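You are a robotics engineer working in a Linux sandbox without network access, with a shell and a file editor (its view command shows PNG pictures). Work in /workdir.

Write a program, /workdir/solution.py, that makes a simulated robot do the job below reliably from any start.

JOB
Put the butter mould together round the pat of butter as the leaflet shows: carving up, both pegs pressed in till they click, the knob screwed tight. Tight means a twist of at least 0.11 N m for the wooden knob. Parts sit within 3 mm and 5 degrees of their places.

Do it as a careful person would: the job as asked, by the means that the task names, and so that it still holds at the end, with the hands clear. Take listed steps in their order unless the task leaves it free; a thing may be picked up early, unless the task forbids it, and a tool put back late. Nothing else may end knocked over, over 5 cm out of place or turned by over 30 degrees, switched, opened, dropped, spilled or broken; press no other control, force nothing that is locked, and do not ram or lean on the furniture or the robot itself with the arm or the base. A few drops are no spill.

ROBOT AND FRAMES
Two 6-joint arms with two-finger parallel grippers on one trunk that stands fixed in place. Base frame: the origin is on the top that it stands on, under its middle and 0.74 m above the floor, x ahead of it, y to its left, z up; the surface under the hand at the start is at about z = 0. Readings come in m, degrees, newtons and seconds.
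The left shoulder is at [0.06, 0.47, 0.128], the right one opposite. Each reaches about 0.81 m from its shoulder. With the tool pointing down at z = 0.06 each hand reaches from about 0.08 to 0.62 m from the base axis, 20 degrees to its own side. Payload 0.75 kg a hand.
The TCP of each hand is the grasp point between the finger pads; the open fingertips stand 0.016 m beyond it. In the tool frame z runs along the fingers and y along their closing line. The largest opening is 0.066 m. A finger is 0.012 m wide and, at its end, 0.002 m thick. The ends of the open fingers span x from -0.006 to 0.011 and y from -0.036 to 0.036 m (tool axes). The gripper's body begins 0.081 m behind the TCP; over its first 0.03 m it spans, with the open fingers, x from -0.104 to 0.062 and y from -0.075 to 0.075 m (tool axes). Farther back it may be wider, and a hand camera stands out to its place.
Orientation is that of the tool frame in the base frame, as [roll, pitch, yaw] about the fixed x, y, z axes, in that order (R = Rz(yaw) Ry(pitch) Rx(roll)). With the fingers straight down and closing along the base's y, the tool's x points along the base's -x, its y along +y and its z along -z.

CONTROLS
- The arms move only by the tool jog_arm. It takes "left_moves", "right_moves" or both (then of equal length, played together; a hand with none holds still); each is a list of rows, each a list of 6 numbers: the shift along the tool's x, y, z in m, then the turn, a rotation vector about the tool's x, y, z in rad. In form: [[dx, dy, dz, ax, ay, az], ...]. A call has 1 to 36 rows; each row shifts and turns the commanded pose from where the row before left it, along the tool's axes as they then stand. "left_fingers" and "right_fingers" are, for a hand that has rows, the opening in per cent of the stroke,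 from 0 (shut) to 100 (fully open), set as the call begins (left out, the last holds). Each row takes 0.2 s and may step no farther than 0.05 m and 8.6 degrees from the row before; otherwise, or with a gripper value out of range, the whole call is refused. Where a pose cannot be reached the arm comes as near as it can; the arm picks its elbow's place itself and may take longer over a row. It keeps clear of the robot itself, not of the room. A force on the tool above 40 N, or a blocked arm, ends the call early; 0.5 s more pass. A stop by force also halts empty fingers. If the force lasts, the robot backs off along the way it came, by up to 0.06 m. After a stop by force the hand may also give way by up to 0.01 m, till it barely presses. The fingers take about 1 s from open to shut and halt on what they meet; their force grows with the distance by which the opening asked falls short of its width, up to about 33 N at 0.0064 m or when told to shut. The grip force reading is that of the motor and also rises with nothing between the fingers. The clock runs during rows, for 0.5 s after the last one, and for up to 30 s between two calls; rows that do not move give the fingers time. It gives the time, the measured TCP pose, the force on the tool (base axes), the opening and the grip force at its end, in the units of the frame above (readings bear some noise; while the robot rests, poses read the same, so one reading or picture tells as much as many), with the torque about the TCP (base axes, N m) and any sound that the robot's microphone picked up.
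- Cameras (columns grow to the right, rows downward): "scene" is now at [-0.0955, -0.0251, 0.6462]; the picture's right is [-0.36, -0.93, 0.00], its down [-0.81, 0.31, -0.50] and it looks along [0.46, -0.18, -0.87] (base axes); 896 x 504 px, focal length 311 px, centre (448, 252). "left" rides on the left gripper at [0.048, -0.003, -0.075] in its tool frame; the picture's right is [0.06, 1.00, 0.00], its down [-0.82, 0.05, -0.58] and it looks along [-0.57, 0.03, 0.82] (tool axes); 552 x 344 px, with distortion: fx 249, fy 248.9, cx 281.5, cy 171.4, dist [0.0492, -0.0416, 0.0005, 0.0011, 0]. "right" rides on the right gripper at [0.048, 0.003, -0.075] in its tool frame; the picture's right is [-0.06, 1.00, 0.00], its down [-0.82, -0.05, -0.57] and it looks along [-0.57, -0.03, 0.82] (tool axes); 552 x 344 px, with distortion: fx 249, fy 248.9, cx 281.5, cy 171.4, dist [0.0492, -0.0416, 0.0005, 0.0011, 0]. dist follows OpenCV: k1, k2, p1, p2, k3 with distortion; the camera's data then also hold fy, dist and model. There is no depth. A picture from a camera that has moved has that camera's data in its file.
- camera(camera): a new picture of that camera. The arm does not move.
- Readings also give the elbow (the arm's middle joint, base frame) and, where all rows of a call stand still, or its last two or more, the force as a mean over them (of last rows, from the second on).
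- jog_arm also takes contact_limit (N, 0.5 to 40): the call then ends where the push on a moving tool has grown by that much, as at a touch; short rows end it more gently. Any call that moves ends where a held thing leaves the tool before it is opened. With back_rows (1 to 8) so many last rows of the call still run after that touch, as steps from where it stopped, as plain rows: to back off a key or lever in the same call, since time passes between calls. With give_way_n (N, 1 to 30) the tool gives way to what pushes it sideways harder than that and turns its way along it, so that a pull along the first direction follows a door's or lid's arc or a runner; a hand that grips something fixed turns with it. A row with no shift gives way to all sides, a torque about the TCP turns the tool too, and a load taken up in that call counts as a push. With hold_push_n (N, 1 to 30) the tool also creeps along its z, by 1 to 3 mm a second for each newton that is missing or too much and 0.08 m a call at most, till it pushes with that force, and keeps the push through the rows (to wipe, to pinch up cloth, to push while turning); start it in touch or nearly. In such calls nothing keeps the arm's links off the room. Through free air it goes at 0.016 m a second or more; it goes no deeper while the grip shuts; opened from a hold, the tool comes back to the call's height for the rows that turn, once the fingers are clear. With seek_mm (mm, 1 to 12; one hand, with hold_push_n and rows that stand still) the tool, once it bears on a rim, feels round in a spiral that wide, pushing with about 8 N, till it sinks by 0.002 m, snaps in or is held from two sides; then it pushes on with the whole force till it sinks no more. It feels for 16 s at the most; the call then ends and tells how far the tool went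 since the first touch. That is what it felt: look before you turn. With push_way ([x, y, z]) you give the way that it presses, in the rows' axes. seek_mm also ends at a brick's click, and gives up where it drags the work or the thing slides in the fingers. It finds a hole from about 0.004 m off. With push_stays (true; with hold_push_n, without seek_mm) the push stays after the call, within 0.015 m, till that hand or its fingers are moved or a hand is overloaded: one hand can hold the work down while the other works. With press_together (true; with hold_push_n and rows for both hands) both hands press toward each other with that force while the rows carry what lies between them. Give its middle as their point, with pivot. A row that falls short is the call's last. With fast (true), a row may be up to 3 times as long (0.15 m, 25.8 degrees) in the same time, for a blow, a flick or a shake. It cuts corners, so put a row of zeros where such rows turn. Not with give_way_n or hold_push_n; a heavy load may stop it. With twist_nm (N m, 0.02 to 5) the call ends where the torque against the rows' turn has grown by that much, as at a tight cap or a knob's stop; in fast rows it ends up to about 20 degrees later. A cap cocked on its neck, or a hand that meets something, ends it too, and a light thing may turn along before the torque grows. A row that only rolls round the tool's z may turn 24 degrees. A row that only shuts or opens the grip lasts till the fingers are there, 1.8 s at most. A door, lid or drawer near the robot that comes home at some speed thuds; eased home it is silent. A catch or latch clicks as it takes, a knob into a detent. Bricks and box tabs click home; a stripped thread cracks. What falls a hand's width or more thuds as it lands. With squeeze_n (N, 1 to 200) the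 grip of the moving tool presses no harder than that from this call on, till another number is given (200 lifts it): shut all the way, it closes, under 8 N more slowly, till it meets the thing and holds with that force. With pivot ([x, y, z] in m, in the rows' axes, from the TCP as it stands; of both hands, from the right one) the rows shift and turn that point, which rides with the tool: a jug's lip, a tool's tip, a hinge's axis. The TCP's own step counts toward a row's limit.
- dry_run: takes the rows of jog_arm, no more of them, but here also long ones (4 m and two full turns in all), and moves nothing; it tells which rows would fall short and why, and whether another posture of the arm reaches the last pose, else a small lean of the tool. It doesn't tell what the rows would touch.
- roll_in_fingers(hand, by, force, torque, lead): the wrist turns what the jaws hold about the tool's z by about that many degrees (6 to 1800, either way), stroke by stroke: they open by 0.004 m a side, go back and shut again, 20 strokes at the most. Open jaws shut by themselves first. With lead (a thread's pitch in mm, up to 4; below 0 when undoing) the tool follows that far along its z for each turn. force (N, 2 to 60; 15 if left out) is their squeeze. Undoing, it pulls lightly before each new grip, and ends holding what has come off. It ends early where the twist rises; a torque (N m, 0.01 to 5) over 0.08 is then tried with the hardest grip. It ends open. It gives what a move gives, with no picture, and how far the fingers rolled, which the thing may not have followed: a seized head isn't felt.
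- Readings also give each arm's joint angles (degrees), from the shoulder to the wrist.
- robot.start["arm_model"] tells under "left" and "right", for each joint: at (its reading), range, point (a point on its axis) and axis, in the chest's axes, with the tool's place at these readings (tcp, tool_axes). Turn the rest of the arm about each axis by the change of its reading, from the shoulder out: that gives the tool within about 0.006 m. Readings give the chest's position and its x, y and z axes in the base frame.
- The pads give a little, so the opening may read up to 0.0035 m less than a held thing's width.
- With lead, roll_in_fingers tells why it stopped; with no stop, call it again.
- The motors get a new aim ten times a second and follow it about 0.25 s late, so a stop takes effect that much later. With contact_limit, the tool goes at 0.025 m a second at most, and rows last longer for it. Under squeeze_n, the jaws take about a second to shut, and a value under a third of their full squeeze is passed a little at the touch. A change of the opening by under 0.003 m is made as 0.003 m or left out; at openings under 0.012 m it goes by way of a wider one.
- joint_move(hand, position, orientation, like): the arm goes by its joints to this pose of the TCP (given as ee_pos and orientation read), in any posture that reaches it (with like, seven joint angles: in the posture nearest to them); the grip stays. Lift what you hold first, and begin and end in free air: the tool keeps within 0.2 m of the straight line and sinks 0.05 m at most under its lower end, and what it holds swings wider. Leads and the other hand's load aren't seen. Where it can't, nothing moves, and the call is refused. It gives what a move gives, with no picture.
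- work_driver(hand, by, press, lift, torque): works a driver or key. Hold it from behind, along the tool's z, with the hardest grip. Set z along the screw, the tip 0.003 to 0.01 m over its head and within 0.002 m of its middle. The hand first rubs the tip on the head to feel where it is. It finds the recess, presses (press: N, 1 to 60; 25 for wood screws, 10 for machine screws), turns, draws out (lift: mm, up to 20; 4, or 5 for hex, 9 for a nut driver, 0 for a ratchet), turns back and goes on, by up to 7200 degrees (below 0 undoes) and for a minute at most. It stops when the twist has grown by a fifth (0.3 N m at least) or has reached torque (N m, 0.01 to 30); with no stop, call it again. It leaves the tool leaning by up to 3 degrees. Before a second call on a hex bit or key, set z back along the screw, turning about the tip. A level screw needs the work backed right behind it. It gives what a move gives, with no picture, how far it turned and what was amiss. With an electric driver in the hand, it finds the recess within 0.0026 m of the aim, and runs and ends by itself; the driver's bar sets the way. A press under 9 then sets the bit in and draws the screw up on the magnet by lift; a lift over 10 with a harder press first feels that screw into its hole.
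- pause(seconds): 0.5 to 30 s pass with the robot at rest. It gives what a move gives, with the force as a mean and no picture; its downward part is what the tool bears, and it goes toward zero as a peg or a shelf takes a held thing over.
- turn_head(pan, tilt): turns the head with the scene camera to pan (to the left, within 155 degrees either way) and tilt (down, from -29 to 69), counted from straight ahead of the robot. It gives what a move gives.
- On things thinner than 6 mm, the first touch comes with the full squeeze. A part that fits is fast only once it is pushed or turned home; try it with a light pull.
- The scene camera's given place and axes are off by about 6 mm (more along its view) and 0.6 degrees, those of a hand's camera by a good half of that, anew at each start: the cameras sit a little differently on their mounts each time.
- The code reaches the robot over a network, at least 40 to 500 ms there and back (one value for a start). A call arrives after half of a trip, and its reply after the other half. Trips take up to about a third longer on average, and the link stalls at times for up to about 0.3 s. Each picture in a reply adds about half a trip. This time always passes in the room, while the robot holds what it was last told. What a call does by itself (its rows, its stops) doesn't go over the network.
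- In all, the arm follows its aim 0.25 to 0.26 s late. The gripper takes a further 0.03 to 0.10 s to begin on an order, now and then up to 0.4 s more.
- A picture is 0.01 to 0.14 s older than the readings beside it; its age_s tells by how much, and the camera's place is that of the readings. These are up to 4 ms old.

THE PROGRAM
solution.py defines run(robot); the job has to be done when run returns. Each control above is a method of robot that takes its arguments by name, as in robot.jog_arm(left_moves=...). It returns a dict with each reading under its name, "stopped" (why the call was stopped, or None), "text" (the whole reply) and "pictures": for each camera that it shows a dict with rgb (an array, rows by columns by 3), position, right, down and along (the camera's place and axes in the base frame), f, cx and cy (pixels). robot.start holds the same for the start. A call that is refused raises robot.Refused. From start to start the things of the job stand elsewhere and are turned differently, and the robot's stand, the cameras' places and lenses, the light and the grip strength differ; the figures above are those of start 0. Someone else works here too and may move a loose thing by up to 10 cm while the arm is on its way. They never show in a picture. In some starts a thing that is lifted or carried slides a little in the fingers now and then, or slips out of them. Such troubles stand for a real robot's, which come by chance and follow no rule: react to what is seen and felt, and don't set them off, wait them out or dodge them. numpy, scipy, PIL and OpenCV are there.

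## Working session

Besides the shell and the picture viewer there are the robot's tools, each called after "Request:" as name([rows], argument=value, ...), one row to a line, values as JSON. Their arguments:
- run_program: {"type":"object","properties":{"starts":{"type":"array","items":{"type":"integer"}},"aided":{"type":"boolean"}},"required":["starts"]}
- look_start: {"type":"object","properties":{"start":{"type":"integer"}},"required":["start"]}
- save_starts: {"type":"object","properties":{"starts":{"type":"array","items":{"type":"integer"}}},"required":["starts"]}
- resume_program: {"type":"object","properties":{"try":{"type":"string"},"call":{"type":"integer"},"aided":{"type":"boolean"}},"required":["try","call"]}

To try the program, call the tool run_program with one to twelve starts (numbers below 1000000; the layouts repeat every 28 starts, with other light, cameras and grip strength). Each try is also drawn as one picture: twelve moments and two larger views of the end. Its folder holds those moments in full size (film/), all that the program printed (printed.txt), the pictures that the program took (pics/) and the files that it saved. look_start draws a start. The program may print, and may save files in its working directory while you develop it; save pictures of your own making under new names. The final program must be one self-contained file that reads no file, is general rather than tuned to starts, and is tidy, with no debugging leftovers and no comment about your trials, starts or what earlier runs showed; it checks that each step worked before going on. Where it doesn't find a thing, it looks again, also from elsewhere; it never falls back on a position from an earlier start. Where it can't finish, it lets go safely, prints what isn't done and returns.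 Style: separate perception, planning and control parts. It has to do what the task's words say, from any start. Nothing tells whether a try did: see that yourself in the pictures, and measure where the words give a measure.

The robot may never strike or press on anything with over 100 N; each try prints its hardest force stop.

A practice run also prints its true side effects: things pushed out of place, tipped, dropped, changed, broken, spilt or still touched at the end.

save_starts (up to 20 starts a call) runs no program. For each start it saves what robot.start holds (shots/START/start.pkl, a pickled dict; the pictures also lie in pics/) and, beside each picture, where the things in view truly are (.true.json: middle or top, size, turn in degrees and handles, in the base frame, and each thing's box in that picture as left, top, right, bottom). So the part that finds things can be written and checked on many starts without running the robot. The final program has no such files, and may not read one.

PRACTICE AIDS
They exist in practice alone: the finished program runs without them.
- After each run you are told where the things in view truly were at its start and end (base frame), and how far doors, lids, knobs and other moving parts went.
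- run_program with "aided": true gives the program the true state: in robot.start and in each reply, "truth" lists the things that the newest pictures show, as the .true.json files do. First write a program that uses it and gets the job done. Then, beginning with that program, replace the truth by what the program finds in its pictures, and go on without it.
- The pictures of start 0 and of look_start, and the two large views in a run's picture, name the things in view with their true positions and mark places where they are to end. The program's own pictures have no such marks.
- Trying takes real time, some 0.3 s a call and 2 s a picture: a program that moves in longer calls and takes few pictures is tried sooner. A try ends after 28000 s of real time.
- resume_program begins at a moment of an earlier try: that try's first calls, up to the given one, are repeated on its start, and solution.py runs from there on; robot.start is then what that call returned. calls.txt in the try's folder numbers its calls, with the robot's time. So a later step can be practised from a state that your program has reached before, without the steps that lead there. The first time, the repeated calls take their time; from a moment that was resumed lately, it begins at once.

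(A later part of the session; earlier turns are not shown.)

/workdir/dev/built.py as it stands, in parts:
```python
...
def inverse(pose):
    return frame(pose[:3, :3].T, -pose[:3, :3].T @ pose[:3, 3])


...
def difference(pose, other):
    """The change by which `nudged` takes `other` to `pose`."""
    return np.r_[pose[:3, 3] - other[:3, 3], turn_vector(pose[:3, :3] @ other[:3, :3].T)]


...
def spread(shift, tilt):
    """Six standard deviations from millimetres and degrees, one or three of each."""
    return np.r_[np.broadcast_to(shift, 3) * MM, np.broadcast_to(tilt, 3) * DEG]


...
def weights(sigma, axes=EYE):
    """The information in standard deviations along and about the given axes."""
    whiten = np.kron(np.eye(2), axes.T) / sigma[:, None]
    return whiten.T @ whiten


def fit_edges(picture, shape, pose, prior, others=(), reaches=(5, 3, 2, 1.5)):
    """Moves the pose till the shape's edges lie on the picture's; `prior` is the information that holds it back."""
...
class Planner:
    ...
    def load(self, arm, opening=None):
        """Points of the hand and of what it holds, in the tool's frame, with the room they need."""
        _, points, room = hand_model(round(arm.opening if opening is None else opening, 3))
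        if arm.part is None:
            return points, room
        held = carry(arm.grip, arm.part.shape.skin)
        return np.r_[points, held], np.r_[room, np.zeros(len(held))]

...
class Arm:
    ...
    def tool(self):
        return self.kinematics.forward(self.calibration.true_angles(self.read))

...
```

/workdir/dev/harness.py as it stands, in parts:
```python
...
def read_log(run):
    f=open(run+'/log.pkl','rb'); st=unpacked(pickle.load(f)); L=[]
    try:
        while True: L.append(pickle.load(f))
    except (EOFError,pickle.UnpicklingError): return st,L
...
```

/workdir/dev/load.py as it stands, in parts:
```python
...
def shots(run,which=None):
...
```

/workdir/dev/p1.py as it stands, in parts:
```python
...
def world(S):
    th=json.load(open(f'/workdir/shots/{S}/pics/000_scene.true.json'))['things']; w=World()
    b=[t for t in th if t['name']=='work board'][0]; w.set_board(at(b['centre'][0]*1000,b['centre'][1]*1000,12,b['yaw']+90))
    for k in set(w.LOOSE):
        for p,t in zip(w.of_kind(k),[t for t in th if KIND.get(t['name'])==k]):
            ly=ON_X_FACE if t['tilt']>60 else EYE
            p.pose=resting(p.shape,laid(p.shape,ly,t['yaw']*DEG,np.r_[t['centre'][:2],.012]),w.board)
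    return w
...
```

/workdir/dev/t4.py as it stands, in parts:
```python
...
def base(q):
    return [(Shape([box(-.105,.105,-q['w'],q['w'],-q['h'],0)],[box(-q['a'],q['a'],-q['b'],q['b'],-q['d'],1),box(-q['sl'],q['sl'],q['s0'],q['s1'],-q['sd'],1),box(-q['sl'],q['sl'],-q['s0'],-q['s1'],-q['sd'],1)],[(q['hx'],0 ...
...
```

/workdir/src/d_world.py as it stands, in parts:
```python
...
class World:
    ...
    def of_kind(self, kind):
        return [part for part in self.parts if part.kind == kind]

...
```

View /workdir/runs/061_start164/film.png

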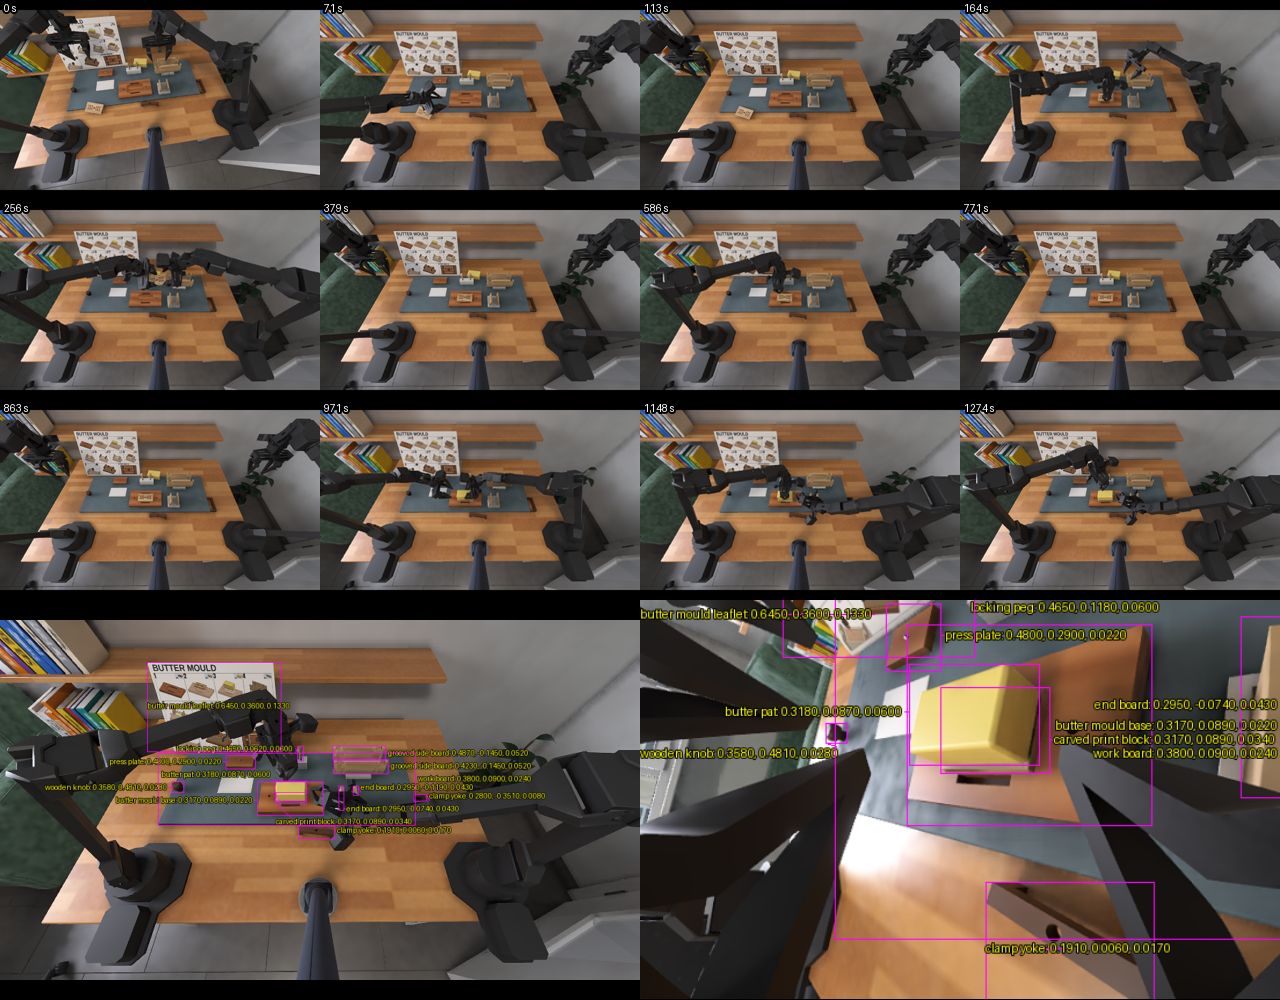

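```bash
cd /workdir && grep -v -E "settle|anchored|fuse|polished|confirm (plate|yoke|knob)" runs/061_start164/dbg.txt | cut -c1-170 | sed -n '231,$p'; cat dev/load.py; cat dev/show.py; SC=1.5 python dev/show.py 061_start164 295 297 301 307
```

```text
409 stands [ 0.36  1.26  5.07  0.2  -0.01  0.12]
411 landed [ 0.62 -0.22]
416 fits 0.97/95 0.77/154 0.89/222 0.95/188
416 base [ 0.34 -5.48  0.04 -0.42  0.16 -0.91]
416 SEATED butter [ 2.68  0.16  0.02  0.11 -0.08 -0.47] [2.9  0.54 0.13]
420 fits 0.88/295 0.95/188 0.87/238 0.98/188
420 base [-0.7  -0.62 -0.55  0.44 -0.27  0.32]
420 SEATED butter [ 2.73  0.2  -0.01 -0.14 -0.16 -0.34] [2.89 0.48 0.21]
420 MISHAP the butter does not sit in its place
429 confirm base 1.1 [ 0.66 -0.15  0.33 -0.36  0.11 -0.27]
429 ROUTE butter 0.3 left -1.00 False
432 spot butter 0.97 150 [ 0.16 -0.41 -1.35 -0.04  0.53 -0.23]
435 spot butter 0.97 120 [ 0.26 -0.66  0.72  0.15 -0.1   0.03]
437 spot butter 0.89 119 [-0.25  0.06 -0.04 -0.07 -0.39 -0.1 ]
440 shut 51.6 miss [ 0.32  0.04 -1.14  0.07 -0.11  0.07]
442 held 0.83 107 [-1.95 -0.01  0.28 -0.37 -0.62 -0.13]
444 watch 17 2.21
448 fits 0.99/40 0.85/105 0.91/442 0.77/131
448 base [-0.01 -4.21 -2.25  0.27 -0.37 -0.03]
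448 grip [ 0.4   0.05 -0.37  0.11 -0.11 -0.03]
448 stands [ 3.28 -0.45 18.28  0.47  0.48  0.1 ]
451 fits 0.95/39 0.80/105 0.85/398 0.82/130
451 base [ 0.05 -0.15  0.31  0.12 -0.01  0.03]
451 grip [-0.01 -0.   -0.01  0.    0.    0.02]
451 stands [-0.62  0.35  5.02  0.26 -0.11  0.06]
454 landed [-0.55 -0.47]
457 landed [-0.64 -0.08]
462 fits 0.92/182 0.96/119 0.87/394 0.93/98
462 base [ 0.44  3.47  1.6  -0.47  0.32 -0.08]
462 SEATED butter [-2.15  0.33 -0.2  -0.15 -0.12  0.01] [2.15 0.34 0.36]
466 fits 0.99/235 0.96/185 0.88/390 0.92/147
466 base [ 0.59  0.32 -0.3   0.09  0.17  0.02]
466 SEATED butter [-2.06  0.38 -0.16 -0.11 -0.2   0.1 ] [2.11 0.46 0.38]
466 MISHAP the butter does not sit in its place
475 confirm base 1.1 [ 0.1   0.44  0.44 -0.25  0.26 -0.13]
475 ROUTE butter 0.3 left -1.00 False
478 spot butter 0.97 150 [-0.91 -0.74 -0.88  0.5   0.05 -0.2 ]
481 spot butter 0.97 119 [ 0.17 -0.02  0.86 -0.53 -0.13  0.13]
484 spot butter 0.91 119 [-0.09 -0.1   0.12 -0.03  0.02 -0.12]
488 shut 51.8 miss [ 0.36  0.14 -1.02 -0.06  0.05 -0.12]
490 held 0.82 111 [-2.47 -0.15  0.18 -0.59 -0.67  0.12]
492 watch 17 2.23
497 fits 0.99/41 0.80/117 0.94/347 0.85/147
497 base [-0.95 -4.64 -1.38  0.53 -0.32 -0.04]
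497 grip [-0.25 -0.02 -0.03  0.06  0.31  0.1 ]
497 stands [ 3.55 -1.33 13.16  0.7   0.11 -0.19]
500 fits 0.95/40 0.81/118 0.91/328 0.79/144
500 base [-0.16 -0.2  -0.03  0.11 -0.02  0.04]
500 grip [-0.15  0.    0.05  0.01  0.05 -0.  ]
500 stands [-0.93  1.33  2.88  0.5  -0.41 -0.17]
502 landed [-1.15 -0.61]
505 landed [-0.45  0.08]
510 fits 0.93/181 0.98/120 0.89/303 0.95/173
510 base [ 0.48  4.38  1.8  -0.59  0.06 -0.05]
510 SEATED butter [-2.27  0.65 -0.25 -0.06  0.08  0.17] [2.35 0.78 0.34]
514 fits 0.98/233 0.96/185 0.90/338 0.93/181
514 base [ 0.38  0.43 -0.56  0.03  0.17  0.05]
514 SEATED butter [-2.18  0.59 -0.33  0.16  0.08  0.17] [2.26 0.73 0.47]
514 MISHAP the butter does not sit in its place
524 confirm base 1.12 [ 0.54  0.57  0.34 -0.29  0.26 -0.12]
528 fits 0.97/232 0.95/84 0.00/0 0.00/0
528 base [-0.04 -0.13  0.24 -0.03  0.07 -0.02]
528 SEATED block [-0.47 -0.02 -1.21  0.14  0.29 -0.16] [0.55 0.15 1.53]
532 confirm base 1.12 [ 0.49  0.62  0.3  -0.22  0.22 -0.07]
532 ROUTE butter 0.3 left -1.00 False
535 spot butter 0.97 150 [-0.89 -0.47 -0.38  0.29 -0.12 -0.21]
538 spot butter 0.97 119 [ 0.36 -0.41  0.79 -0.07 -0.06  0.12]
540 spot butter 0.92 119 [-0.27  0.1   0.15 -0.06  0.24 -0.1 ]
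543 shut 51.8 miss [ 0.    0.47 -0.81  0.14 -0.12  0.02]
545 held 0.9 98 [-1.2  -0.54  0.16 -0.3  -0.52 -0.13]
547 watch 16 2.23
552 fits 0.99/39 0.91/91 0.93/355 0.79/149
552 base [-0.31 -3.16 -1.2   0.16 -0.02  0.07]
552 grip [ 1.59  0.04 -0.79  0.1  -0.46 -0.09]
552 stands [ 3.72 -0.49 13.71  0.24  0.52  0.19]
555 fits 0.98/40 0.90/93 0.90/332 0.94/143
555 base [-0.14 -0.89 -0.05  0.33 -0.2  -0.01]
555 grip [-1.38 -0.02  0.53  0.07  0.55  0.15]
555 stands [-0.67  0.08  4.45  0.75 -0.41 -0.1 ]
557 landed [-0.36 -0.87]
560 landed [-0.06 -0.58]
565 fits 0.94/179 0.97/119 0.91/337 0.95/173
565 base [ 0.01  3.51  1.56 -0.53 -0.02 -0.08]
565 SEATED butter [-2.32 -0.81 -0.2  -0.05  0.13  0.08] [2.36 0.88 0.33]
569 fits 0.98/228 0.97/185 0.90/342 0.93/167
569 base [ 0.58  0.75 -0.33  0.05  0.2   0.05]
569 SEATED butter [-2.27 -0.87 -0.36  0.17  0.12  0.05] [2.29 0.91 0.53]
569 MISHAP the butter does not sit in its place
Traceback (most recent call last):
  File "/workdir/dev/harness.py", line 62, in run
    try: exp.main(job)
         ~~~~~~~~^^^^^
  File "/workdir/dev/exp.py", line 11, in main
    job.persist(job.step); job.done+=1; save(job,f's{job.done}')
    ~~~~~~~~~~~^^^^^^^^^^
  File "/workdir/dev/built.py", line 2675, in persist
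    raise Trouble("too many mishaps")
built.Trouble: too many mishaps
569 [ck last call 569 t=1273 real 689 robot 511 cpu 179]
import glob as _g, pickle, sys, time, os
sys.path.insert(0,"/workdir/dev")
for _f in sorted(_g.glob('/workdir/src/[a-z]_*.py')): exec(compile(open(_f).read(),_f,'exec'))
def dbg(*a): print("   ",*[round(float(x),2) if isinstance(x,(float,np.floating)) else x for x in a])
np.set_printoptions(precision=2,suppress=True,linewidth=190)
KIND={'butter mould base':'base','carved print block':'block','butter pat':'butter','grooved side board':'side','end board':'end','clamp yoke':'yoke','press plate':'plate','locking peg':'peg','wooden knob':'knob','work board':'board'}
def overlay(p,items,sc=2,crop=None,gamma=1):
    im=cv2.resize((255*(p.rgb/255.)**gamma).astype(np.uint8),None,fx=sc,fy=sc,interpolation=cv2.INTER_CUBIC)
    for k,(sh,T) in enumerate(items):
        P,D,_=edges_in_sight(p,sh,T,[it for j,it in enumerate(items) if j!=k])
        for u in (p.pixels(carry(T,P))+.5)*sc-.5: cv2.circle(im,(int(round(u[0])),int(round(u[1]))),1 if sc>2 else 0,(0,255,255),-1)
    return im if crop is None else im[int(crop[1]*sc):int(crop[3]*sc),int(crop[0]*sc):int(crop[2]*sc)]
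def sheet(ims,fn='/tmp/a.png',cols=2,rot=False):
    h=max(i.shape[0] for i in ims);w=max(i.shape[1] for i in ims); W=np.zeros((h*((len(ims)+cols-1)//cols),w*cols,3),np.uint8)
    for k,i in enumerate(ims): W[k//cols*h:k//cols*h+i.shape[0],k%cols*w:k%cols*w+i.shape[1]]=i[::-1,::-1] if rot else i
    cv2.imwrite(fn,W[...,::-1])
def scatter(x,y,c=None,size=(300,240),title=''):
    im=np.full((size[1],size[0],3),255,np.uint8); x=np.asarray(x,float); y=np.asarray(y,float)
    fx=lambda v:int(30+(v-x.min())/(np.ptp(x)+1e-9)*(size[0]-40)); fy=lambda v:int(size[1]-20-(v-y.min())/(np.ptp(y)+1e-9)*(size[1]-35))
    cv2.line(im,(fx(0),0),(fx(0),size[1]),(200,200,200)); cv2.line(im,(0,fy(0)),(size[0],fy(0)),(200,200,200))
    pal=[(0,0,0),(255,0,0),(0,0,255),(0,160,0),(255,160,0),(200,0,200)]
    for k in range(len(x)): cv2.circle(im,(fx(x[k]),fy(y[k])),2,pal[int(c[k])%6] if c is not None else pal[0],-1)
    for t,p in ((f'{y.max():.2f} {title}',(0,12)),(f'{y.min():.2f}',(0,size[1]-18)),(f'{x.min():.2f}',(25,size[1]-4)),(f'{x.max():.2f}',(size[0]-45,size[1]-4))): cv2.putText(im,t,p,0,0.4,(0,0,0))
    return im
def jac(k,q):
    T=k.forward(q); return np.array([difference(k.forward(q+1e-6*e),T)/1e-6 for e in np.eye(6)]).T
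def shots(run,which=None):
    import harness
    st,L=harness.read_log(sorted(_g.glob(f'/workdir/runs/{run}*'))[0]); out={}
    for n,name,kw,r,snap in L:
        if name!='camera' or (which and n not in which): continue
        harness.unpacked(r)
        job=harness.restore(snap); cam=kw['camera']; p=Picture(r['pictures'][cam]); a=None
        if cam!='scene':
            a=job.arms[cam=='right']; a.read=p.pose@inverse(a.calibration.read_mount); p.pose=a.tool@a.calibration.mount; p.mask_fingers(a.tool,a.opening); a.calibration.board_redness is None or p.mark_warm(a.calibration.board_redness)
        out[n]=(p,a,job)
    return out
S=spread(1,1)
# usage: show.py RUN call... : overlays of the world model as before that picture
import sys; sys.path.insert(0,'/workdir/dev')
exec(open('/workdir/dev/load.py').read()); import harness,built
ims=[]; sc=float(os.environ.get('SC',1.4))
for n,(p,a,job) in shots(sys.argv[1],list(map(int,sys.argv[2:]))).items():
    items=job.world.things()+[(b.part.shape,b.tool@b.grip) for b in job.arms if b.part]
    im=overlay(p,[(s,T) for s,T in items if hasattr(s,'outline')],sc,gamma=.8)
    if a: im[cv2.resize(cv2.morphologyEx(p.clear,cv2.MORPH_GRADIENT,np.ones((2,2))),im.shape[1::-1],interpolation=0)>0]=(255,0,255)
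    cv2.putText(im,str(n),(5,20),0,.7,(255,0,0),2); ims.append(im)
sheet(ims,cols=min(2,len(ims)))
```

```bash
cd /workdir && sed -n 1,330p src/c_perception.py
```

```text
# ======================================================================
# Perception
# ======================================================================

# How many pixels a whole edge may be seen off its true place.
EDGE_BIAS = 0.35


class Picture:
    """A camera's picture together with the camera's pose."""

    def __init__(self, data):
        self.rgb = np.asarray(data["rgb"])
        self.focal = np.array([data["f"], data.get("fy") or data["f"]])
        self.centre = np.array([data["cx"], data["cy"]])
        self.distortion = np.zeros(5) if data.get("dist") is None else np.array(data["dist"], float)
        left, _, right = np.linalg.svd(np.array([data["right"], data["down"], data["along"]]).T)
        self.pose = frame(left @ right, data["position"])
        self.light = cv2.GaussianBlur((self.rgb.astype(np.float32) / 255) ** 2.2, (0, 0), 0.6)
        self.clear = np.zeros(self.rgb.shape[:2], np.uint8)
        self.clear[3:-3, 3:-3] = 1
        self.fields = {}
        self.redness = np.log((self.light[..., 0] + 0.002) / (self.light[..., 2] + 0.002))
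        self.warm = self.new = None

    def pixels(self, points):
        local = (points - self.pose[:3, 3]) @ self.pose[:3, :3]
        depth = np.maximum(local[..., 2], MM)
        x, y = local[..., 0] / depth, local[..., 1] / depth
        r2 = np.minimum(x * x + y * y, 2.2)
        k1, k2, p1, p2, k3 = self.distortion
        gain = 1 + r2 * (k1 + r2 * (k2 + r2 * k3))
        return np.stack([x * gain + 2 * p1 * x * y + p2 * (r2 + 2 * x * x),
                         y * gain + p1 * (r2 + 2 * y * y) + 2 * p2 * x * y], -1) * self.focal + self.centre

    @staticmethod
    def sample(image, pixels, how=cv2.INTER_LINEAR):
        flat = np.clip(pixels, -9, 9999).reshape(-1, 1, 2).astype(np.float32)
        rows = [cv2.remap(image, flat[k:k + 32000], None, how) for k in range(0, len(flat), 32000)]
        values = np.concatenate(rows) if rows else np.zeros((0,) + image.shape[2:])
        return values.reshape(pixels.shape[:-1] + image.shape[2:])

    def shows(self, pixels):
        return self.sample(self.clear, pixels, cv2.INTER_NEAREST) > 0

    def in_sight(self, points, others):
        """Which of the points are in the picture, with none of the other things before them."""
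        keep = self.shows(self.pixels(points))
        for other, pose in others:
            back = inverse(pose)
            keep[keep] = ~behind(carry(back, points[keep]), carry(back, self.pose[None, :3, 3])[0], other.boxes)
        return keep

    def board_redness(self, board, others):
        points = carry(board, np.array(list(itertools.product(span(0.14, 0.01), span(0.4, 0.01), [MM]))))
        return np.percentile(self.sample(self.redness, self.pixels(points[self.in_sight(points, others)])), 35)

    def mark_warm(self, board_redness):
        """Marks what has the colour of wood or butter, unlike racks, work board and arms; glare may be either."""
        self.warm = np.clip((self.redness - board_redness - 0.6) / 0.3, 0.5 * (self.rgb.min(2) > 225), 1)
        self.warm = self.warm.astype(np.float32)

    def mark_new(self, things):
        """Marks what has a part's colour where only the work board, the first of the things, should show."""
        bare = self.silhouette(TILES, things[0][1])
        for shape, pose in things[2:]:
            bare &= 1 - cv2.dilate(self.silhouette(shape, pose), np.ones((9, 9), np.uint8))
        self.new = bare * np.maximum(2 * self.warm - 1, 0)

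    def align(self, things):
        """Sets the camera's pose right by the work board, the first of the things."""
        (shape, pose), eye = things[0], self.pose[:3, 3]
        at_eye = lever(eye - pose[:3, 3])
        warm, self.warm = self.warm, None
        fit = fit_edges(self, shape, pose, at_eye.T @ weights(spread(3, 0.6)) @ at_eye, things[1:], (6, 4, 3, 2, 1.5))
        self.warm = warm
        dbg("align", fit.quality, fit.count, difference(pose @ inverse(fit.pose) @ self.pose, self.pose) / spread(1, 1))
        if fit.quality > 0.5:
            self.pose = pose @ inverse(fit.pose) @ self.pose

    def mask_edges(self, things):
        """Leaves out the edges of the known things."""
        known = np.zeros_like(self.clear)
        for k, (shape, pose) in enumerate(things):
            if isinstance(shape, Shape):
                points, tangents, _ = edges_in_sight(self, shape, pose, things[:k] + things[k + 1:])
                strokes = self.pixels(carry(pose, points[:, None] + tangents[:, None] * [[-2 * MM], [2 * MM]]))
                cv2.polylines(known, strokes.round().astype(np.int32), False, 1, 4)
        self.clear &= 1 - known
        self.fields = {}

    def warmth(self, shape, poses, others):
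        """For each pose, the share of the shape's face that has a part's colour."""
        core = thinned([shape.core], 60)[0]
        core = core[self.in_sight(carry(poses[len(poses) // 2], core), others)]
        if self.warm is None or len(core) < 6:
            return np.ones(len(poses))
        pixels = self.pixels(carry(poses, core))
        shown = self.shows(pixels)
        return (self.sample(self.warm, pixels) * shown).sum(1) / np.maximum(shown.sum(1), 1)

    def mask_fingers(self, tool, opening):
        share = np.linspace(0, 1, 8)[:, None]
        outer = FINGER_TIP + (FINGER_OUTER - FINGER_TIP) * share
        inner = FINGER_HEEL + (FINGER_INNER - FINGER_HEEL) * 1.15 * share
        rim = np.r_[inner[::-1], outer, FINGER_OUTER + Y * 0.07 * share]
        hidden = np.zeros_like(self.clear)
        for side in (1, -1):
            polygon = self.pixels(carry(tool, on_finger(rim, side, opening)))
            polygon = np.r_[polygon, [[polygon[-1, 0], 2 * len(hidden)]]]
            cv2.fillPoly(hidden, [polygon.round().astype(np.int32)], 1)
        self.clear &= 1 - cv2.dilate(hidden, np.ones((7, 7), np.uint8))

    def edge_field(self, blur):
        """Each pixel's edge direction as a doubled angle, shorter where the edge is faint."""
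        if blur not in self.fields:
            smooth = cv2.GaussianBlur(self.rgb.astype(np.float32), (0, 0), blur)
            gx, gy = cv2.Sobel(smooth, cv2.CV_32F, 1, 0) / 8, cv2.Sobel(smooth, cv2.CV_32F, 0, 1) / 8
            xx, xy, yy = (gx * gx).sum(2), (gx * gy).sum(2), (gy * gy).sum(2)
            field = np.dstack([xx - yy, 2 * xy]) / (xx + yy + 30 / blur ** 2)[..., None]
            self.fields[blur] = cv2.GaussianBlur(field * self.clear[..., None], (0, 0), 0.6 * blur)
        return self.fields[blur]

    def find_edges(self, pixels, normals, reach):
        """How far along its normal each pixel's edge lies, and how sure that is (0 to 1)."""
        offsets = span(reach + 1, 0.5)
        along = normals[:, None, None, ::-1] * [-1, 1] * np.array([-1.2, 0, 1.2])[:, None]
        line = pixels[:, None] + offsets[:, None] * normals[:, None]
        light = np.maximum(self.sample(self.light, line[:, :, None] + along, cv2.INTER_CUBIC).mean(2), 0)
        slope = np.linalg.norm(light[:, 2:] - light[:, :-2], axis=2)
        shade = 255 * light ** (1 / 2.2)
        contrast = np.linalg.norm(shade[:, 3:-1] - shade[:, 1:-3], axis=2)
        before, middle, after = slope[:, :-2], slope[:, 1:-1], slope[:, 2:]
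        contrast *= (middle >= before) & (middle > after) & self.shows(line[:, 2:-2])
        offsets = offsets[2:-2]
        best = np.arange(len(pixels)), np.argmax(np.sqrt(contrast) * np.exp(-(offsets / reach) ** 2), 1)
        curve = np.minimum(before[best] - 2 * middle[best] + after[best], -1e-9)
        fine = 0.5 * np.clip(0.5 * (before[best] - after[best]) / curve, -1, 1)
        return offsets[best[1]] + fine, np.clip((contrast[best] - 3) / 8, 0, 1)

    def silhouette(self, shape, pose):
        covered = np.zeros_like(self.clear)
        for bounds in shape.boxes:
            corners = self.pixels(carry(pose, box_points(bounds, 1))).clip(-2000, 3000)
            cv2.fillConvexPoly(covered, cv2.convexHull(corners.round().astype(np.int32)), 1)
        return covered

    def projected_edges(self, pose, points, tangents):
        """Pixels and unit normals of edge points; poses may come in a stack."""
        pixels = self.pixels(carry(pose, points))
        along = unit(self.pixels(carry(pose, points + 0.1 * MM * tangents)) - pixels)
        return pixels, along[..., ::-1] * [-1, 1]


def edges_in_sight(picture, shape, pose, others=(), gap=0.0):
    """The shape's edge points, tangents and edge numbers that the picture should show.

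    With `gap`, marks and edges that run closer to each other than so many pixels are left out.
    """
    eye = picture.pose[:3, 3]
    points, tangents, edge = shape.outline(carry(inverse(pose), eye[None])[0])
    placed = carry(pose, points)
    pixels, normals = picture.projected_edges(pose, points, tangents)
    keep = picture.in_sight(placed, others) & (np.abs((unit(placed - eye) * (tangents @ pose[:3, :3].T)).sum(1)) < 0.97)
    points, tangents, edge, pixels, normals = (a[keep] for a in (points, tangents, edge, pixels, normals))
    keep = (edge >= 0) | (gap == 0)
    if gap and len(points):
        a, b = cKDTree(pixels).query_pairs(gap + 3, output_type="ndarray").T
        across = np.abs(((pixels[a] - pixels[b]) * normals[a]).sum(1))
        close = (edge[a] != edge[b]) & (np.abs((normals[a] * normals[b]).sum(1)) > 0.9)
        close &= (across < gap) & (across > 0.3)
        keep[a[close]] = keep[b[close]] = False
    return points[keep], tangents[keep], edge[keep]


def thinned(arrays, most):
    pick = np.linspace(0, len(arrays[0]) - 1, min(most, len(arrays[0]))).astype(int)
    return [array[pick] for array in arrays]


def edge_agreement(picture, edges, poses, blur):
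    """For each pose, how well the picture's edges run along the given ones (-1 to 1)."""
    scores = []
    for first in range(0, len(poses), 1000):
        pixels, normals = picture.projected_edges(poses[first:first + 1000], *edges[:2])
        field = picture.sample(picture.edge_field(blur), pixels)
        nx, ny = normals[..., 0], normals[..., 1]
        scores.append((field[..., 0] * (nx * nx - ny * ny) + 2 * field[..., 1] * nx * ny).mean(1))
    return np.concatenate(scores)


def pose_grid(pose, shifts, turns=((0, 0, 0),)):
    """The pose under every combination of the shifts (three lists) and the turns."""
    shifts = np.array(list(itertools.product(*shifts)))
    poses = np.tile(pose, (len(turns), len(shifts), 1, 1))
    poses[..., :3, :3] = (turn(np.array(turns, float)) @ pose[:3, :3])[:, None]
    poses[..., :3, 3] += shifts
    return poses.reshape(-1, 4, 4)


class Fit:
    """A pose that fits a picture, the share of its edges found there, and what they tell of the pose."""

    def __init__(self, pose, quality=0.0, count=0, information=np.zeros((6, 6))):
        self.pose, self.quality, self.count, self.information = pose, quality, count, information


def edge_slopes(picture, pose, points, normals):
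    """The pixels of edge points, and how they move along their normals as the pose is nudged."""
    trials = np.array([pose] + [nudged(pose, 1e-6 * step) for step in np.eye(6)])
    pixels = picture.pixels(carry(trials, points))
    return pixels[0], ((pixels[1:] - pixels[0]) * normals).sum(-1).T / 1e-6


def weighed(slope, weight, edge):
    """The slopes times their weights, given that each edge as a whole may be seen a little off its place."""
    members = (edge == np.unique(edge)[:, None]) * weight
    shared = members @ slope / (members.sum(1) + EDGE_BIAS ** -2)[:, None]
    return slope * weight[:, None] - members.T @ shared


def telling(picture, shape, pose, others):
    """The information that a fit to this view would give."""
    points, tangents, edge = edges_in_sight(picture, shape, pose, others, gap=3)
    if len(points) < 12:
        return np.zeros((6, 6))
    slope = edge_slopes(picture, pose, points, picture.projected_edges(pose, points, tangents)[1])[1]
    return slope.T @ weighed(slope, np.ones(len(edge)), edge)


def weights(sigma, axes=EYE):
    """The information in standard deviations along and about the given axes."""
    whiten = np.kron(np.eye(2), axes.T) / sigma[:, None]
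    return whiten.T @ whiten


def fit_edges(picture, shape, pose, prior, others=(), reaches=(5, 3, 2, 1.5)):
    """Moves the pose till the shape's edges lie on the picture's; `prior` is the information that holds it back."""
    expected = pose
    for reach in reaches:
        points, tangents, edge = edges_in_sight(picture, shape, pose, others, gap=2.2 if reach <= 3 else 0)
        if len(points) < 12:
            return Fit(pose)
        pixels, normals = picture.projected_edges(pose, points, tangents)
        offset, sure = picture.find_edges(pixels, normals, reach)
        targets = pixels + normals * offset[:, None]
        for _ in range(4):
            pixels, slope = edge_slopes(picture, pose, points, normals)
            miss = ((pixels - targets) * normals).sum(1)
            pull = weighed(slope, sure / (1 + (miss / (0.2 * reach)) ** 2) / (0.4 * reach) ** 2, edge).T
            change = np.linalg.solve(pull @ slope + prior, pull @ miss + prior @ difference(pose, expected))
            pose = nudged(pose, -change)
    say = np.sqrt((slope * np.linalg.solve(slope.T @ slope + prior, slope.T).T).sum(1))
    quality = np.average(sure * np.exp(-0.5 * (miss / 0.6) ** 2), weights=say)
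    return Fit(pose, quality * min(1, 0.3 + picture.warmth(shape, pose[None], others)[0]), len(points), pull @ slope)


def best_fit(picture, shape, poses, prior, others=(), blur=1.5, tries=3):
    """Fits the shape, beginning from the most promising of the poses."""
    edges = thinned(edges_in_sight(picture, shape, poses[len(poses) // 2], others), 160)
    best = Fit(poses[len(poses) // 2])
    if len(edges[0]) < 12:
        return best
    scores = edge_agreement(picture, edges, poses, blur) + 0.5 * picture.warmth(shape, poses, others)
    probes = picture.pixels(carry(poses, thinned(edges, 5)[0]))
    for _ in range(tries):
        top = np.argmax(scores)
        fit = fit_edges(picture, shape, poses[top], prior, others)
        best = max(best, fit, key=lambda f: f.quality * min(1, 1.3 * f.count / len(edges[0])))
        scores[np.linalg.norm(probes - probes[top], axis=-1).mean(1) < 3 * blur] = -1
        if best.quality > 0.92 or scores.max() < 0:
            break
    return best


def grip_prior(tool, pose, sigma):
    """The information on a held part's pose, from standard deviations at the pads and along the tool's axes."""
    at_pads = lever(carry(tool, PADS[None])[0] - pose[:3, 3])
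    return at_pads.T @ weights(sigma, tool[:3, :3]) @ at_pads


def fit_held(picture, shape, tool, grip, slack, others):
    """Fits a part that may have slid by `slack` between the fingers, and swung about their closing line."""
    prior, pads, fits = grip_prior(tool, tool @ grip, spread([4, 2, 4], [1, 5, 1])), frame(position=PADS), []
    for reach in [3 * MM, slack][:1 + (slack > 3 * MM)]:
        step = max(reach / 6, MM)
        shifts = pose_grid(np.eye(4), [span(reach, step), span(2 * MM, 2 * MM), span(reach, step)],
                           np.outer(span(reach / MM * 1.5 * DEG, step / MM * DEG), Y))
        fits.append(best_fit(picture, shape, tool @ pads @ shifts @ inverse(pads) @ grip, prior, others,
                             max(1.2, step / MM), 4))
        if fits[0].quality > 0.85:
            break
    return max(fits, key=lambda fit: fit.quality)


def fuse(poses, priors, views):
    """The poses of some things that best suit their priors and their fits in the pictures of several cameras.

    A view holds a fit for each thing, and how far its camera's pose may be off, as seen at the first thing.
    """
    blocks = np.eye(6 * (len(poses) + len(views))).reshape(-1, 6, 6 * (len(poses) + len(views)))
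    rows = [(block, np.zeros(6), prior) for block, prior in zip(blocks, priors + [weights(s) for _, s in views])]
    steady = len(rows)
    for (fits, _), camera in zip(views, blocks[len(poses):]):
        for fit, pose, block in zip(fits, poses, blocks):
            if fit.quality > 0.5:
                rows.append((block + lever(pose[:3, 3] - poses[0][:3, 3]) @ camera, difference(fit.pose, pose),
                             fit.information))
    trust = np.ones(len(rows))
    for _ in range(8):
        change = np.linalg.solve(sum(t * a.T @ w @ a for t, (a, _, w) in zip(trust, rows)),
                                 sum(t * a.T @ w @ b for t, (a, b, w) in zip(trust, rows)))
        trust[steady:] = [1 / (1 + (a @ change - b) @ w @ (a @ change - b) / 30) for a, b, w in rows[steady:]]
    dbg("fuse", trust[steady:], blocks[-1] @ change / spread(1, 1))
    return [nudged(pose, block @ change) for pose, block in zip(poses, blocks)]


def ground_height(points, board):
    local = carry(inverse(board), points)
    return BOARD_TOP * np.all(np.abs(local[..., :2]) < SHAPES["board"].bounds[1, :2], -1)


def laid(shape, lying, yaw, spot):
    """The level pose of a shape that lies in a given way with its middle over a spot."""
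    corners = box_points(shape.bounds, 1) @ lying.T
    return frame(turn(Z * yaw), spot) @ frame(lying, -np.r_[corners.mean(0)[:2], corners[:, 2].min()])


def resting(shape, pose, board):
```

View /tmp/a.png

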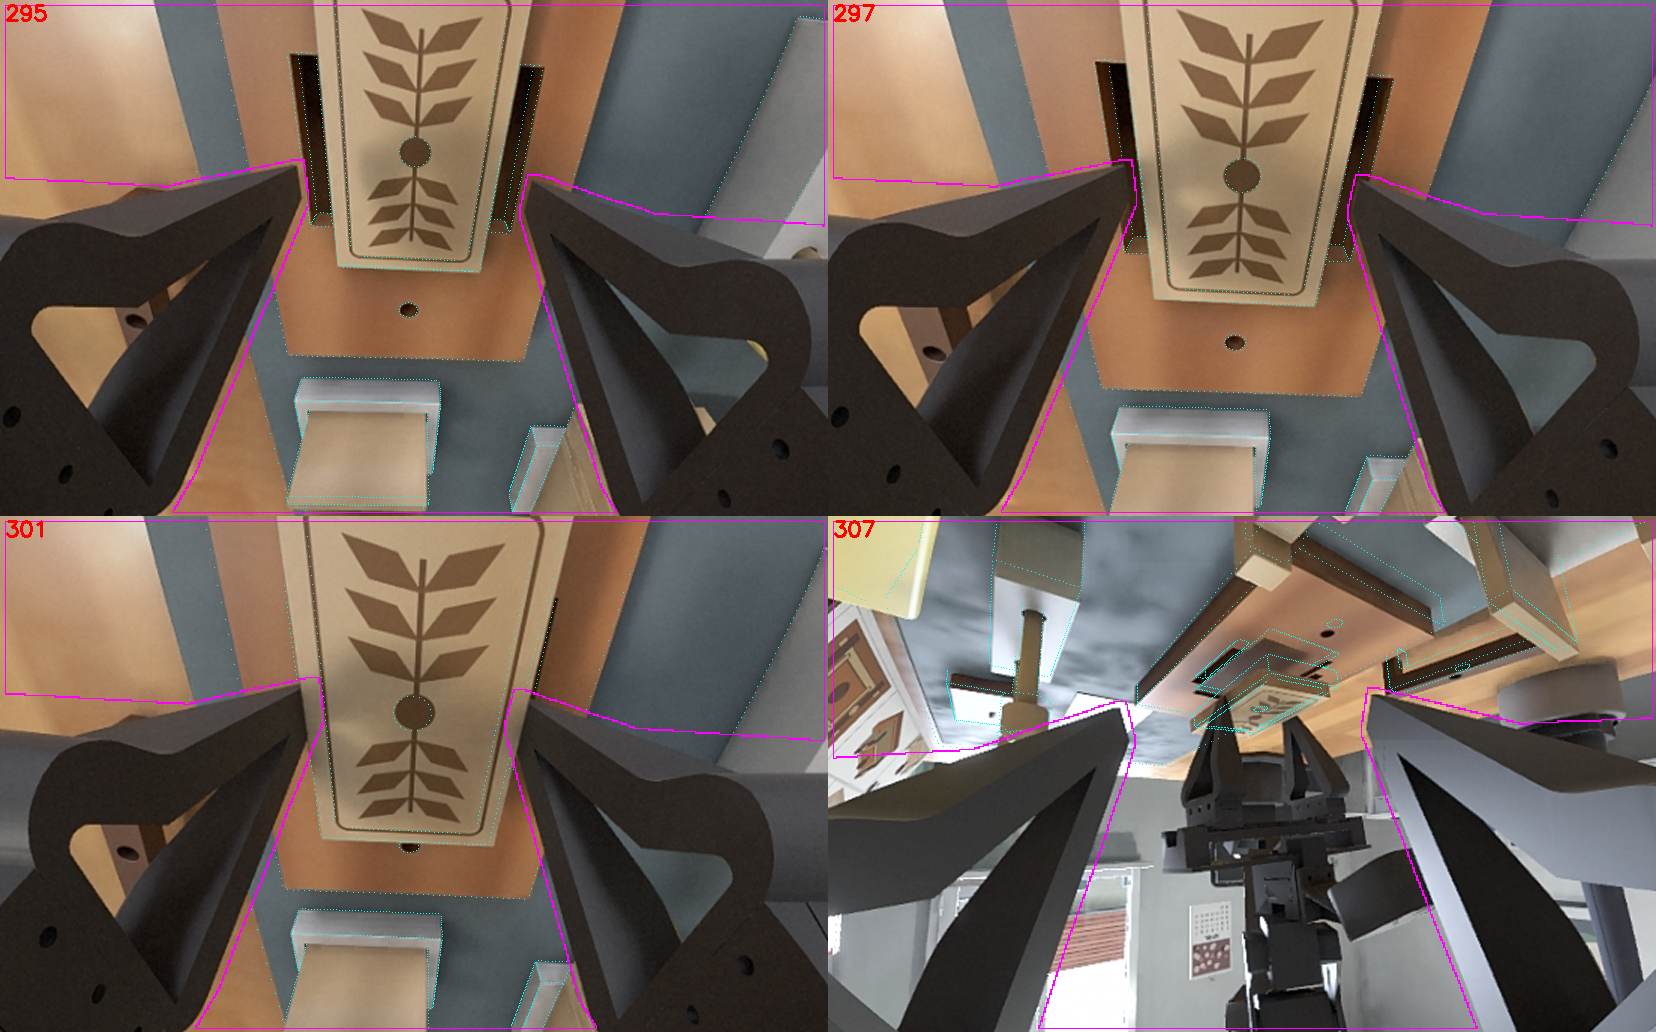

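```bash
cd /workdir && cat src/d_world.py | sed -n 95,163p; cat > /tmp/t19.py <<'EOF'
exec(open('/workdir/dev/load.py').read())
import harness,built
st,L=harness.read_log('runs/061_start164')
n0=L[0][0]
Ld={k:(name,kw,r,snap) for k,name,kw,r,snap in L}
sh=shots('061_start164',[292,295,297,301])
for n,(p,a,job) in sh.items():
    part=job.world.of_kind('block')[0]
    pose=a.tool@a.grip if a.part else part.pose
    f=built.fit_edges(p,part.shape,pose,weights(spread(8,5)),[],(8,5,3,2,1.5))
    g=built.fit_edges(p,job.world.base.shape,job.world.base.pose,weights(spread(8,5)),[(part.shape,f.pose)],(8,5,3,2,1.5))
    print(n,'block',f.quality.round(2),difference(f.pose,np.eye(4))/S,'base',g.quality.round(2),difference(g.pose,np.eye(4))/S,'tool',difference(a.tool,np.eye(4))/S)
    print('   in tool',difference(inverse(a.tool)@f.pose,np.eye(4))/S, 'bias',difference(a.bias,np.eye(4))/S, Ld[n][2]['pictures']['left']['age_s'])
print('mount',difference(a.calibration.mount,a.calibration.read_mount)/S, difference(job.arms[1].calibration.mount,job.arms[1].calibration.read_mount)/S)
for n in range(293,302):
    name,kw,r,_=Ld[n]; print(n,name,r.get('left_ee_pos'),r.get('left_orientation'),r.get('left_wrist_force'),r.get('left_opening'))
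EOF
python /tmp/t19.py
```

```text
        """Shapes and poses of all that stands on the table."""
        return ([(SHAPES["board"], self.board), (LEAFLET[0], self.board @ LEAFLET[1])]
                + [(part.shape, part.pose) for part in self.parts
                   if part.pose is not None and part.holder is None and part not in but])


def levelled(pose, height):
    return frame(turn(Z * np.arctan2(pose[1, 0], pose[0, 0])), [pose[0, 3], pose[1, 3], height])


class Calibration:
    """How an arm's true joint angles and its camera's true mount differ from the readings."""

    MOUNTS = {"left": frame(turn([-0.4901, -0.4604, 1.4583]), [0.0478, -0.0028, -0.0743]),
              "right": frame(turn([-0.4695, -0.4968, 1.5731]), [0.048, 0.0031, -0.0744])}
    PRIOR = np.array([2.5] * 6 + [0.7] * 3) * DEG

    def __init__(self, name, kinematics):
        self.kinematics = kinematics
        self.read_mount = self.mount = self.MOUNTS[name]
        self.terms = np.zeros(9)
        self.views = []
        self.board_redness = None

    def error(self, q, terms=None):
        """True less read angles: an offset for each joint, and a sag for the three that carry weight."""
        terms = self.terms if terms is None else terms
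        upper, fore, hand = np.sin(np.cumsum([q[1] + Kinematics.BEND, q[2] - Kinematics.BEND, q[4]]))
        sag = terms[6:] * [upper + 0.6 * fore + 0.2 * hand - 1, fore + 0.4 * hand - 1, hand]
        return terms[:6] + [0, sag[0], sag[1], 0, sag[2], 0]

    def true_angles(self, read_pose, terms=None):
        q = self.kinematics.solve(read_pose)
        return q + self.error(q, terms)

    def read_angles(self, q):
        return q - self.error(q - self.error(q))

    def fit_mount(self, data, opening):
        """Finds the camera's place on the hand from a picture of the open fingers."""
        picture = Picture(data)
        picture.pose = self.read_mount
        grid = pose_grid(np.eye(4), [span(9 * MM, MM)] * 3)
        fit = best_fit(picture, finger_shape(opening), grid, weights(spread(3, 0.25)))
        dbg("mount", fit.quality, difference(fit.pose, np.eye(4)) / spread(1, 1))
        if fit.quality > 0.5:
            self.mount = inverse(fit.pose) @ self.read_mount


def fit_joints(calibrations, base):
    """Fits the arms' joint errors and the base's pose to all views of the base; returns that pose."""
    def base_pose(x):
        return nudged(base, np.r_[x[-3:-1], 0, 0, 0, x[-1]])

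    def misses(x):
        out = [x[-3:] / [0.01, 0.01, 2 * DEG]]
        for calibration, terms in zip(calibrations, x[:-3].reshape(-1, 9)):
            out.append(terms / calibration.PRIOR)
            for read_pose, seen in calibration.views:
                tool = calibration.kinematics.forward(calibration.true_angles(read_pose, terms))
                out.append(difference(tool @ calibration.mount @ seen, base_pose(x)) / spread(0.7, 0.15))
        return np.concatenate(out)

    guess = np.r_[np.concatenate([c.terms for c in calibrations]), np.zeros(3)]
    x = least_squares(misses, guess, x_scale=0.01).x
    x = least_squares(misses, x, x_scale=0.01, loss="cauchy", f_scale=3).x
    for calibration, terms in zip(calibrations, x[:-3].reshape(-1, 9)):
        calibration.terms = terms
    return base_pose(x)
292 block 0.91 [307.49  89.13  39.52   1.51  -2.59  88.59] base 0.77 [307.43  85.55  31.52  -0.35  -0.29  89.24] tool [ 308.91  105.29  142.72 -127.63 -124.22   -3.1 ]
   in tool [-21.1   -1.08 102.32 179.39  -0.27   0.16] bias [-0.26  0.18 -0.1  -0.05 -0.02  0.06] 0.105
295 block 0.98 [307.59  89.17  40.5    1.8   -1.88  88.6 ] base 0.87 [307.56  85.36  31.97  -0.18  -0.08  89.21] tool [ 307.5    81.11   80.66 -128.01 -124.39   -3.34]
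   in tool [   6.25   -0.44   40.47 -179.58    0.4    -0.35] bias [-0.26  0.18 -0.1  -0.05 -0.02  0.06] 0.102
297 block 0.98 [307.22  88.92  40.56   1.8   -1.91  88.58] base 0.9 [307.16  85.13  31.86  -0.24  -0.11  89.23] tool [ 307.54   81.46   59.73 -127.81 -124.53   -2.66]
   in tool [   6.67   -0.54   19.46 -179.94    0.13    0.13] bias [-0.26  0.18 -0.1  -0.05 -0.02  0.06] 0.089
301 block 0.95 [307.05  89.96  62.64   2.31  -2.05  89.04] base 0.78 [306.96  85.35  30.05  -1.22   0.33  89.68] tool [ 306.95   83.64   70.38 -127.21 -124.29   -2.41]
   in tool [  5.96   0.01   8.02 179.76  -0.63  -0.27] bias [-0.26  0.18 -0.1  -0.05 -0.02  0.06] 0.098
mount [ 2.65  1.93 -8.96 -0.08 -0.22 -0.21] [ 0.72  1.33  1.39  0.23  0.04 -0.08]
293 jog_arm [0.3147, 0.0812, 0.0804] [179.4, -1.1, 89.5] [0.6, -0.7, -0.8] 0.0659
294 joint_move [0.3146, 0.0812, 0.0805] [179.4, -1.1, 89.5] [-0.2, -0.3, -1.7] 0.0659
295 camera None None None None
296 jog_arm [0.3152, 0.082, 0.0597] [179.8, -1.0, 89.7] [3.8, -6.0, 0.7] 0.0659
297 camera None None None None
298 jog_arm [0.315, 0.0829, 0.048] [179.9, -0.9, 89.7] [-0.7, 0.1, -1.0] 0.0659
299 jog_arm [0.3151, 0.0828, 0.0485] [179.9, -0.8, 89.8] [-0.6, 0.3, -0.9] 0.0575
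300 jog_arm [0.3142, 0.0841, 0.0705] [-179.7, -1.2, 89.9] [-0.9, 1.7, -2.7] 0.0575
301 camera None None None None
```

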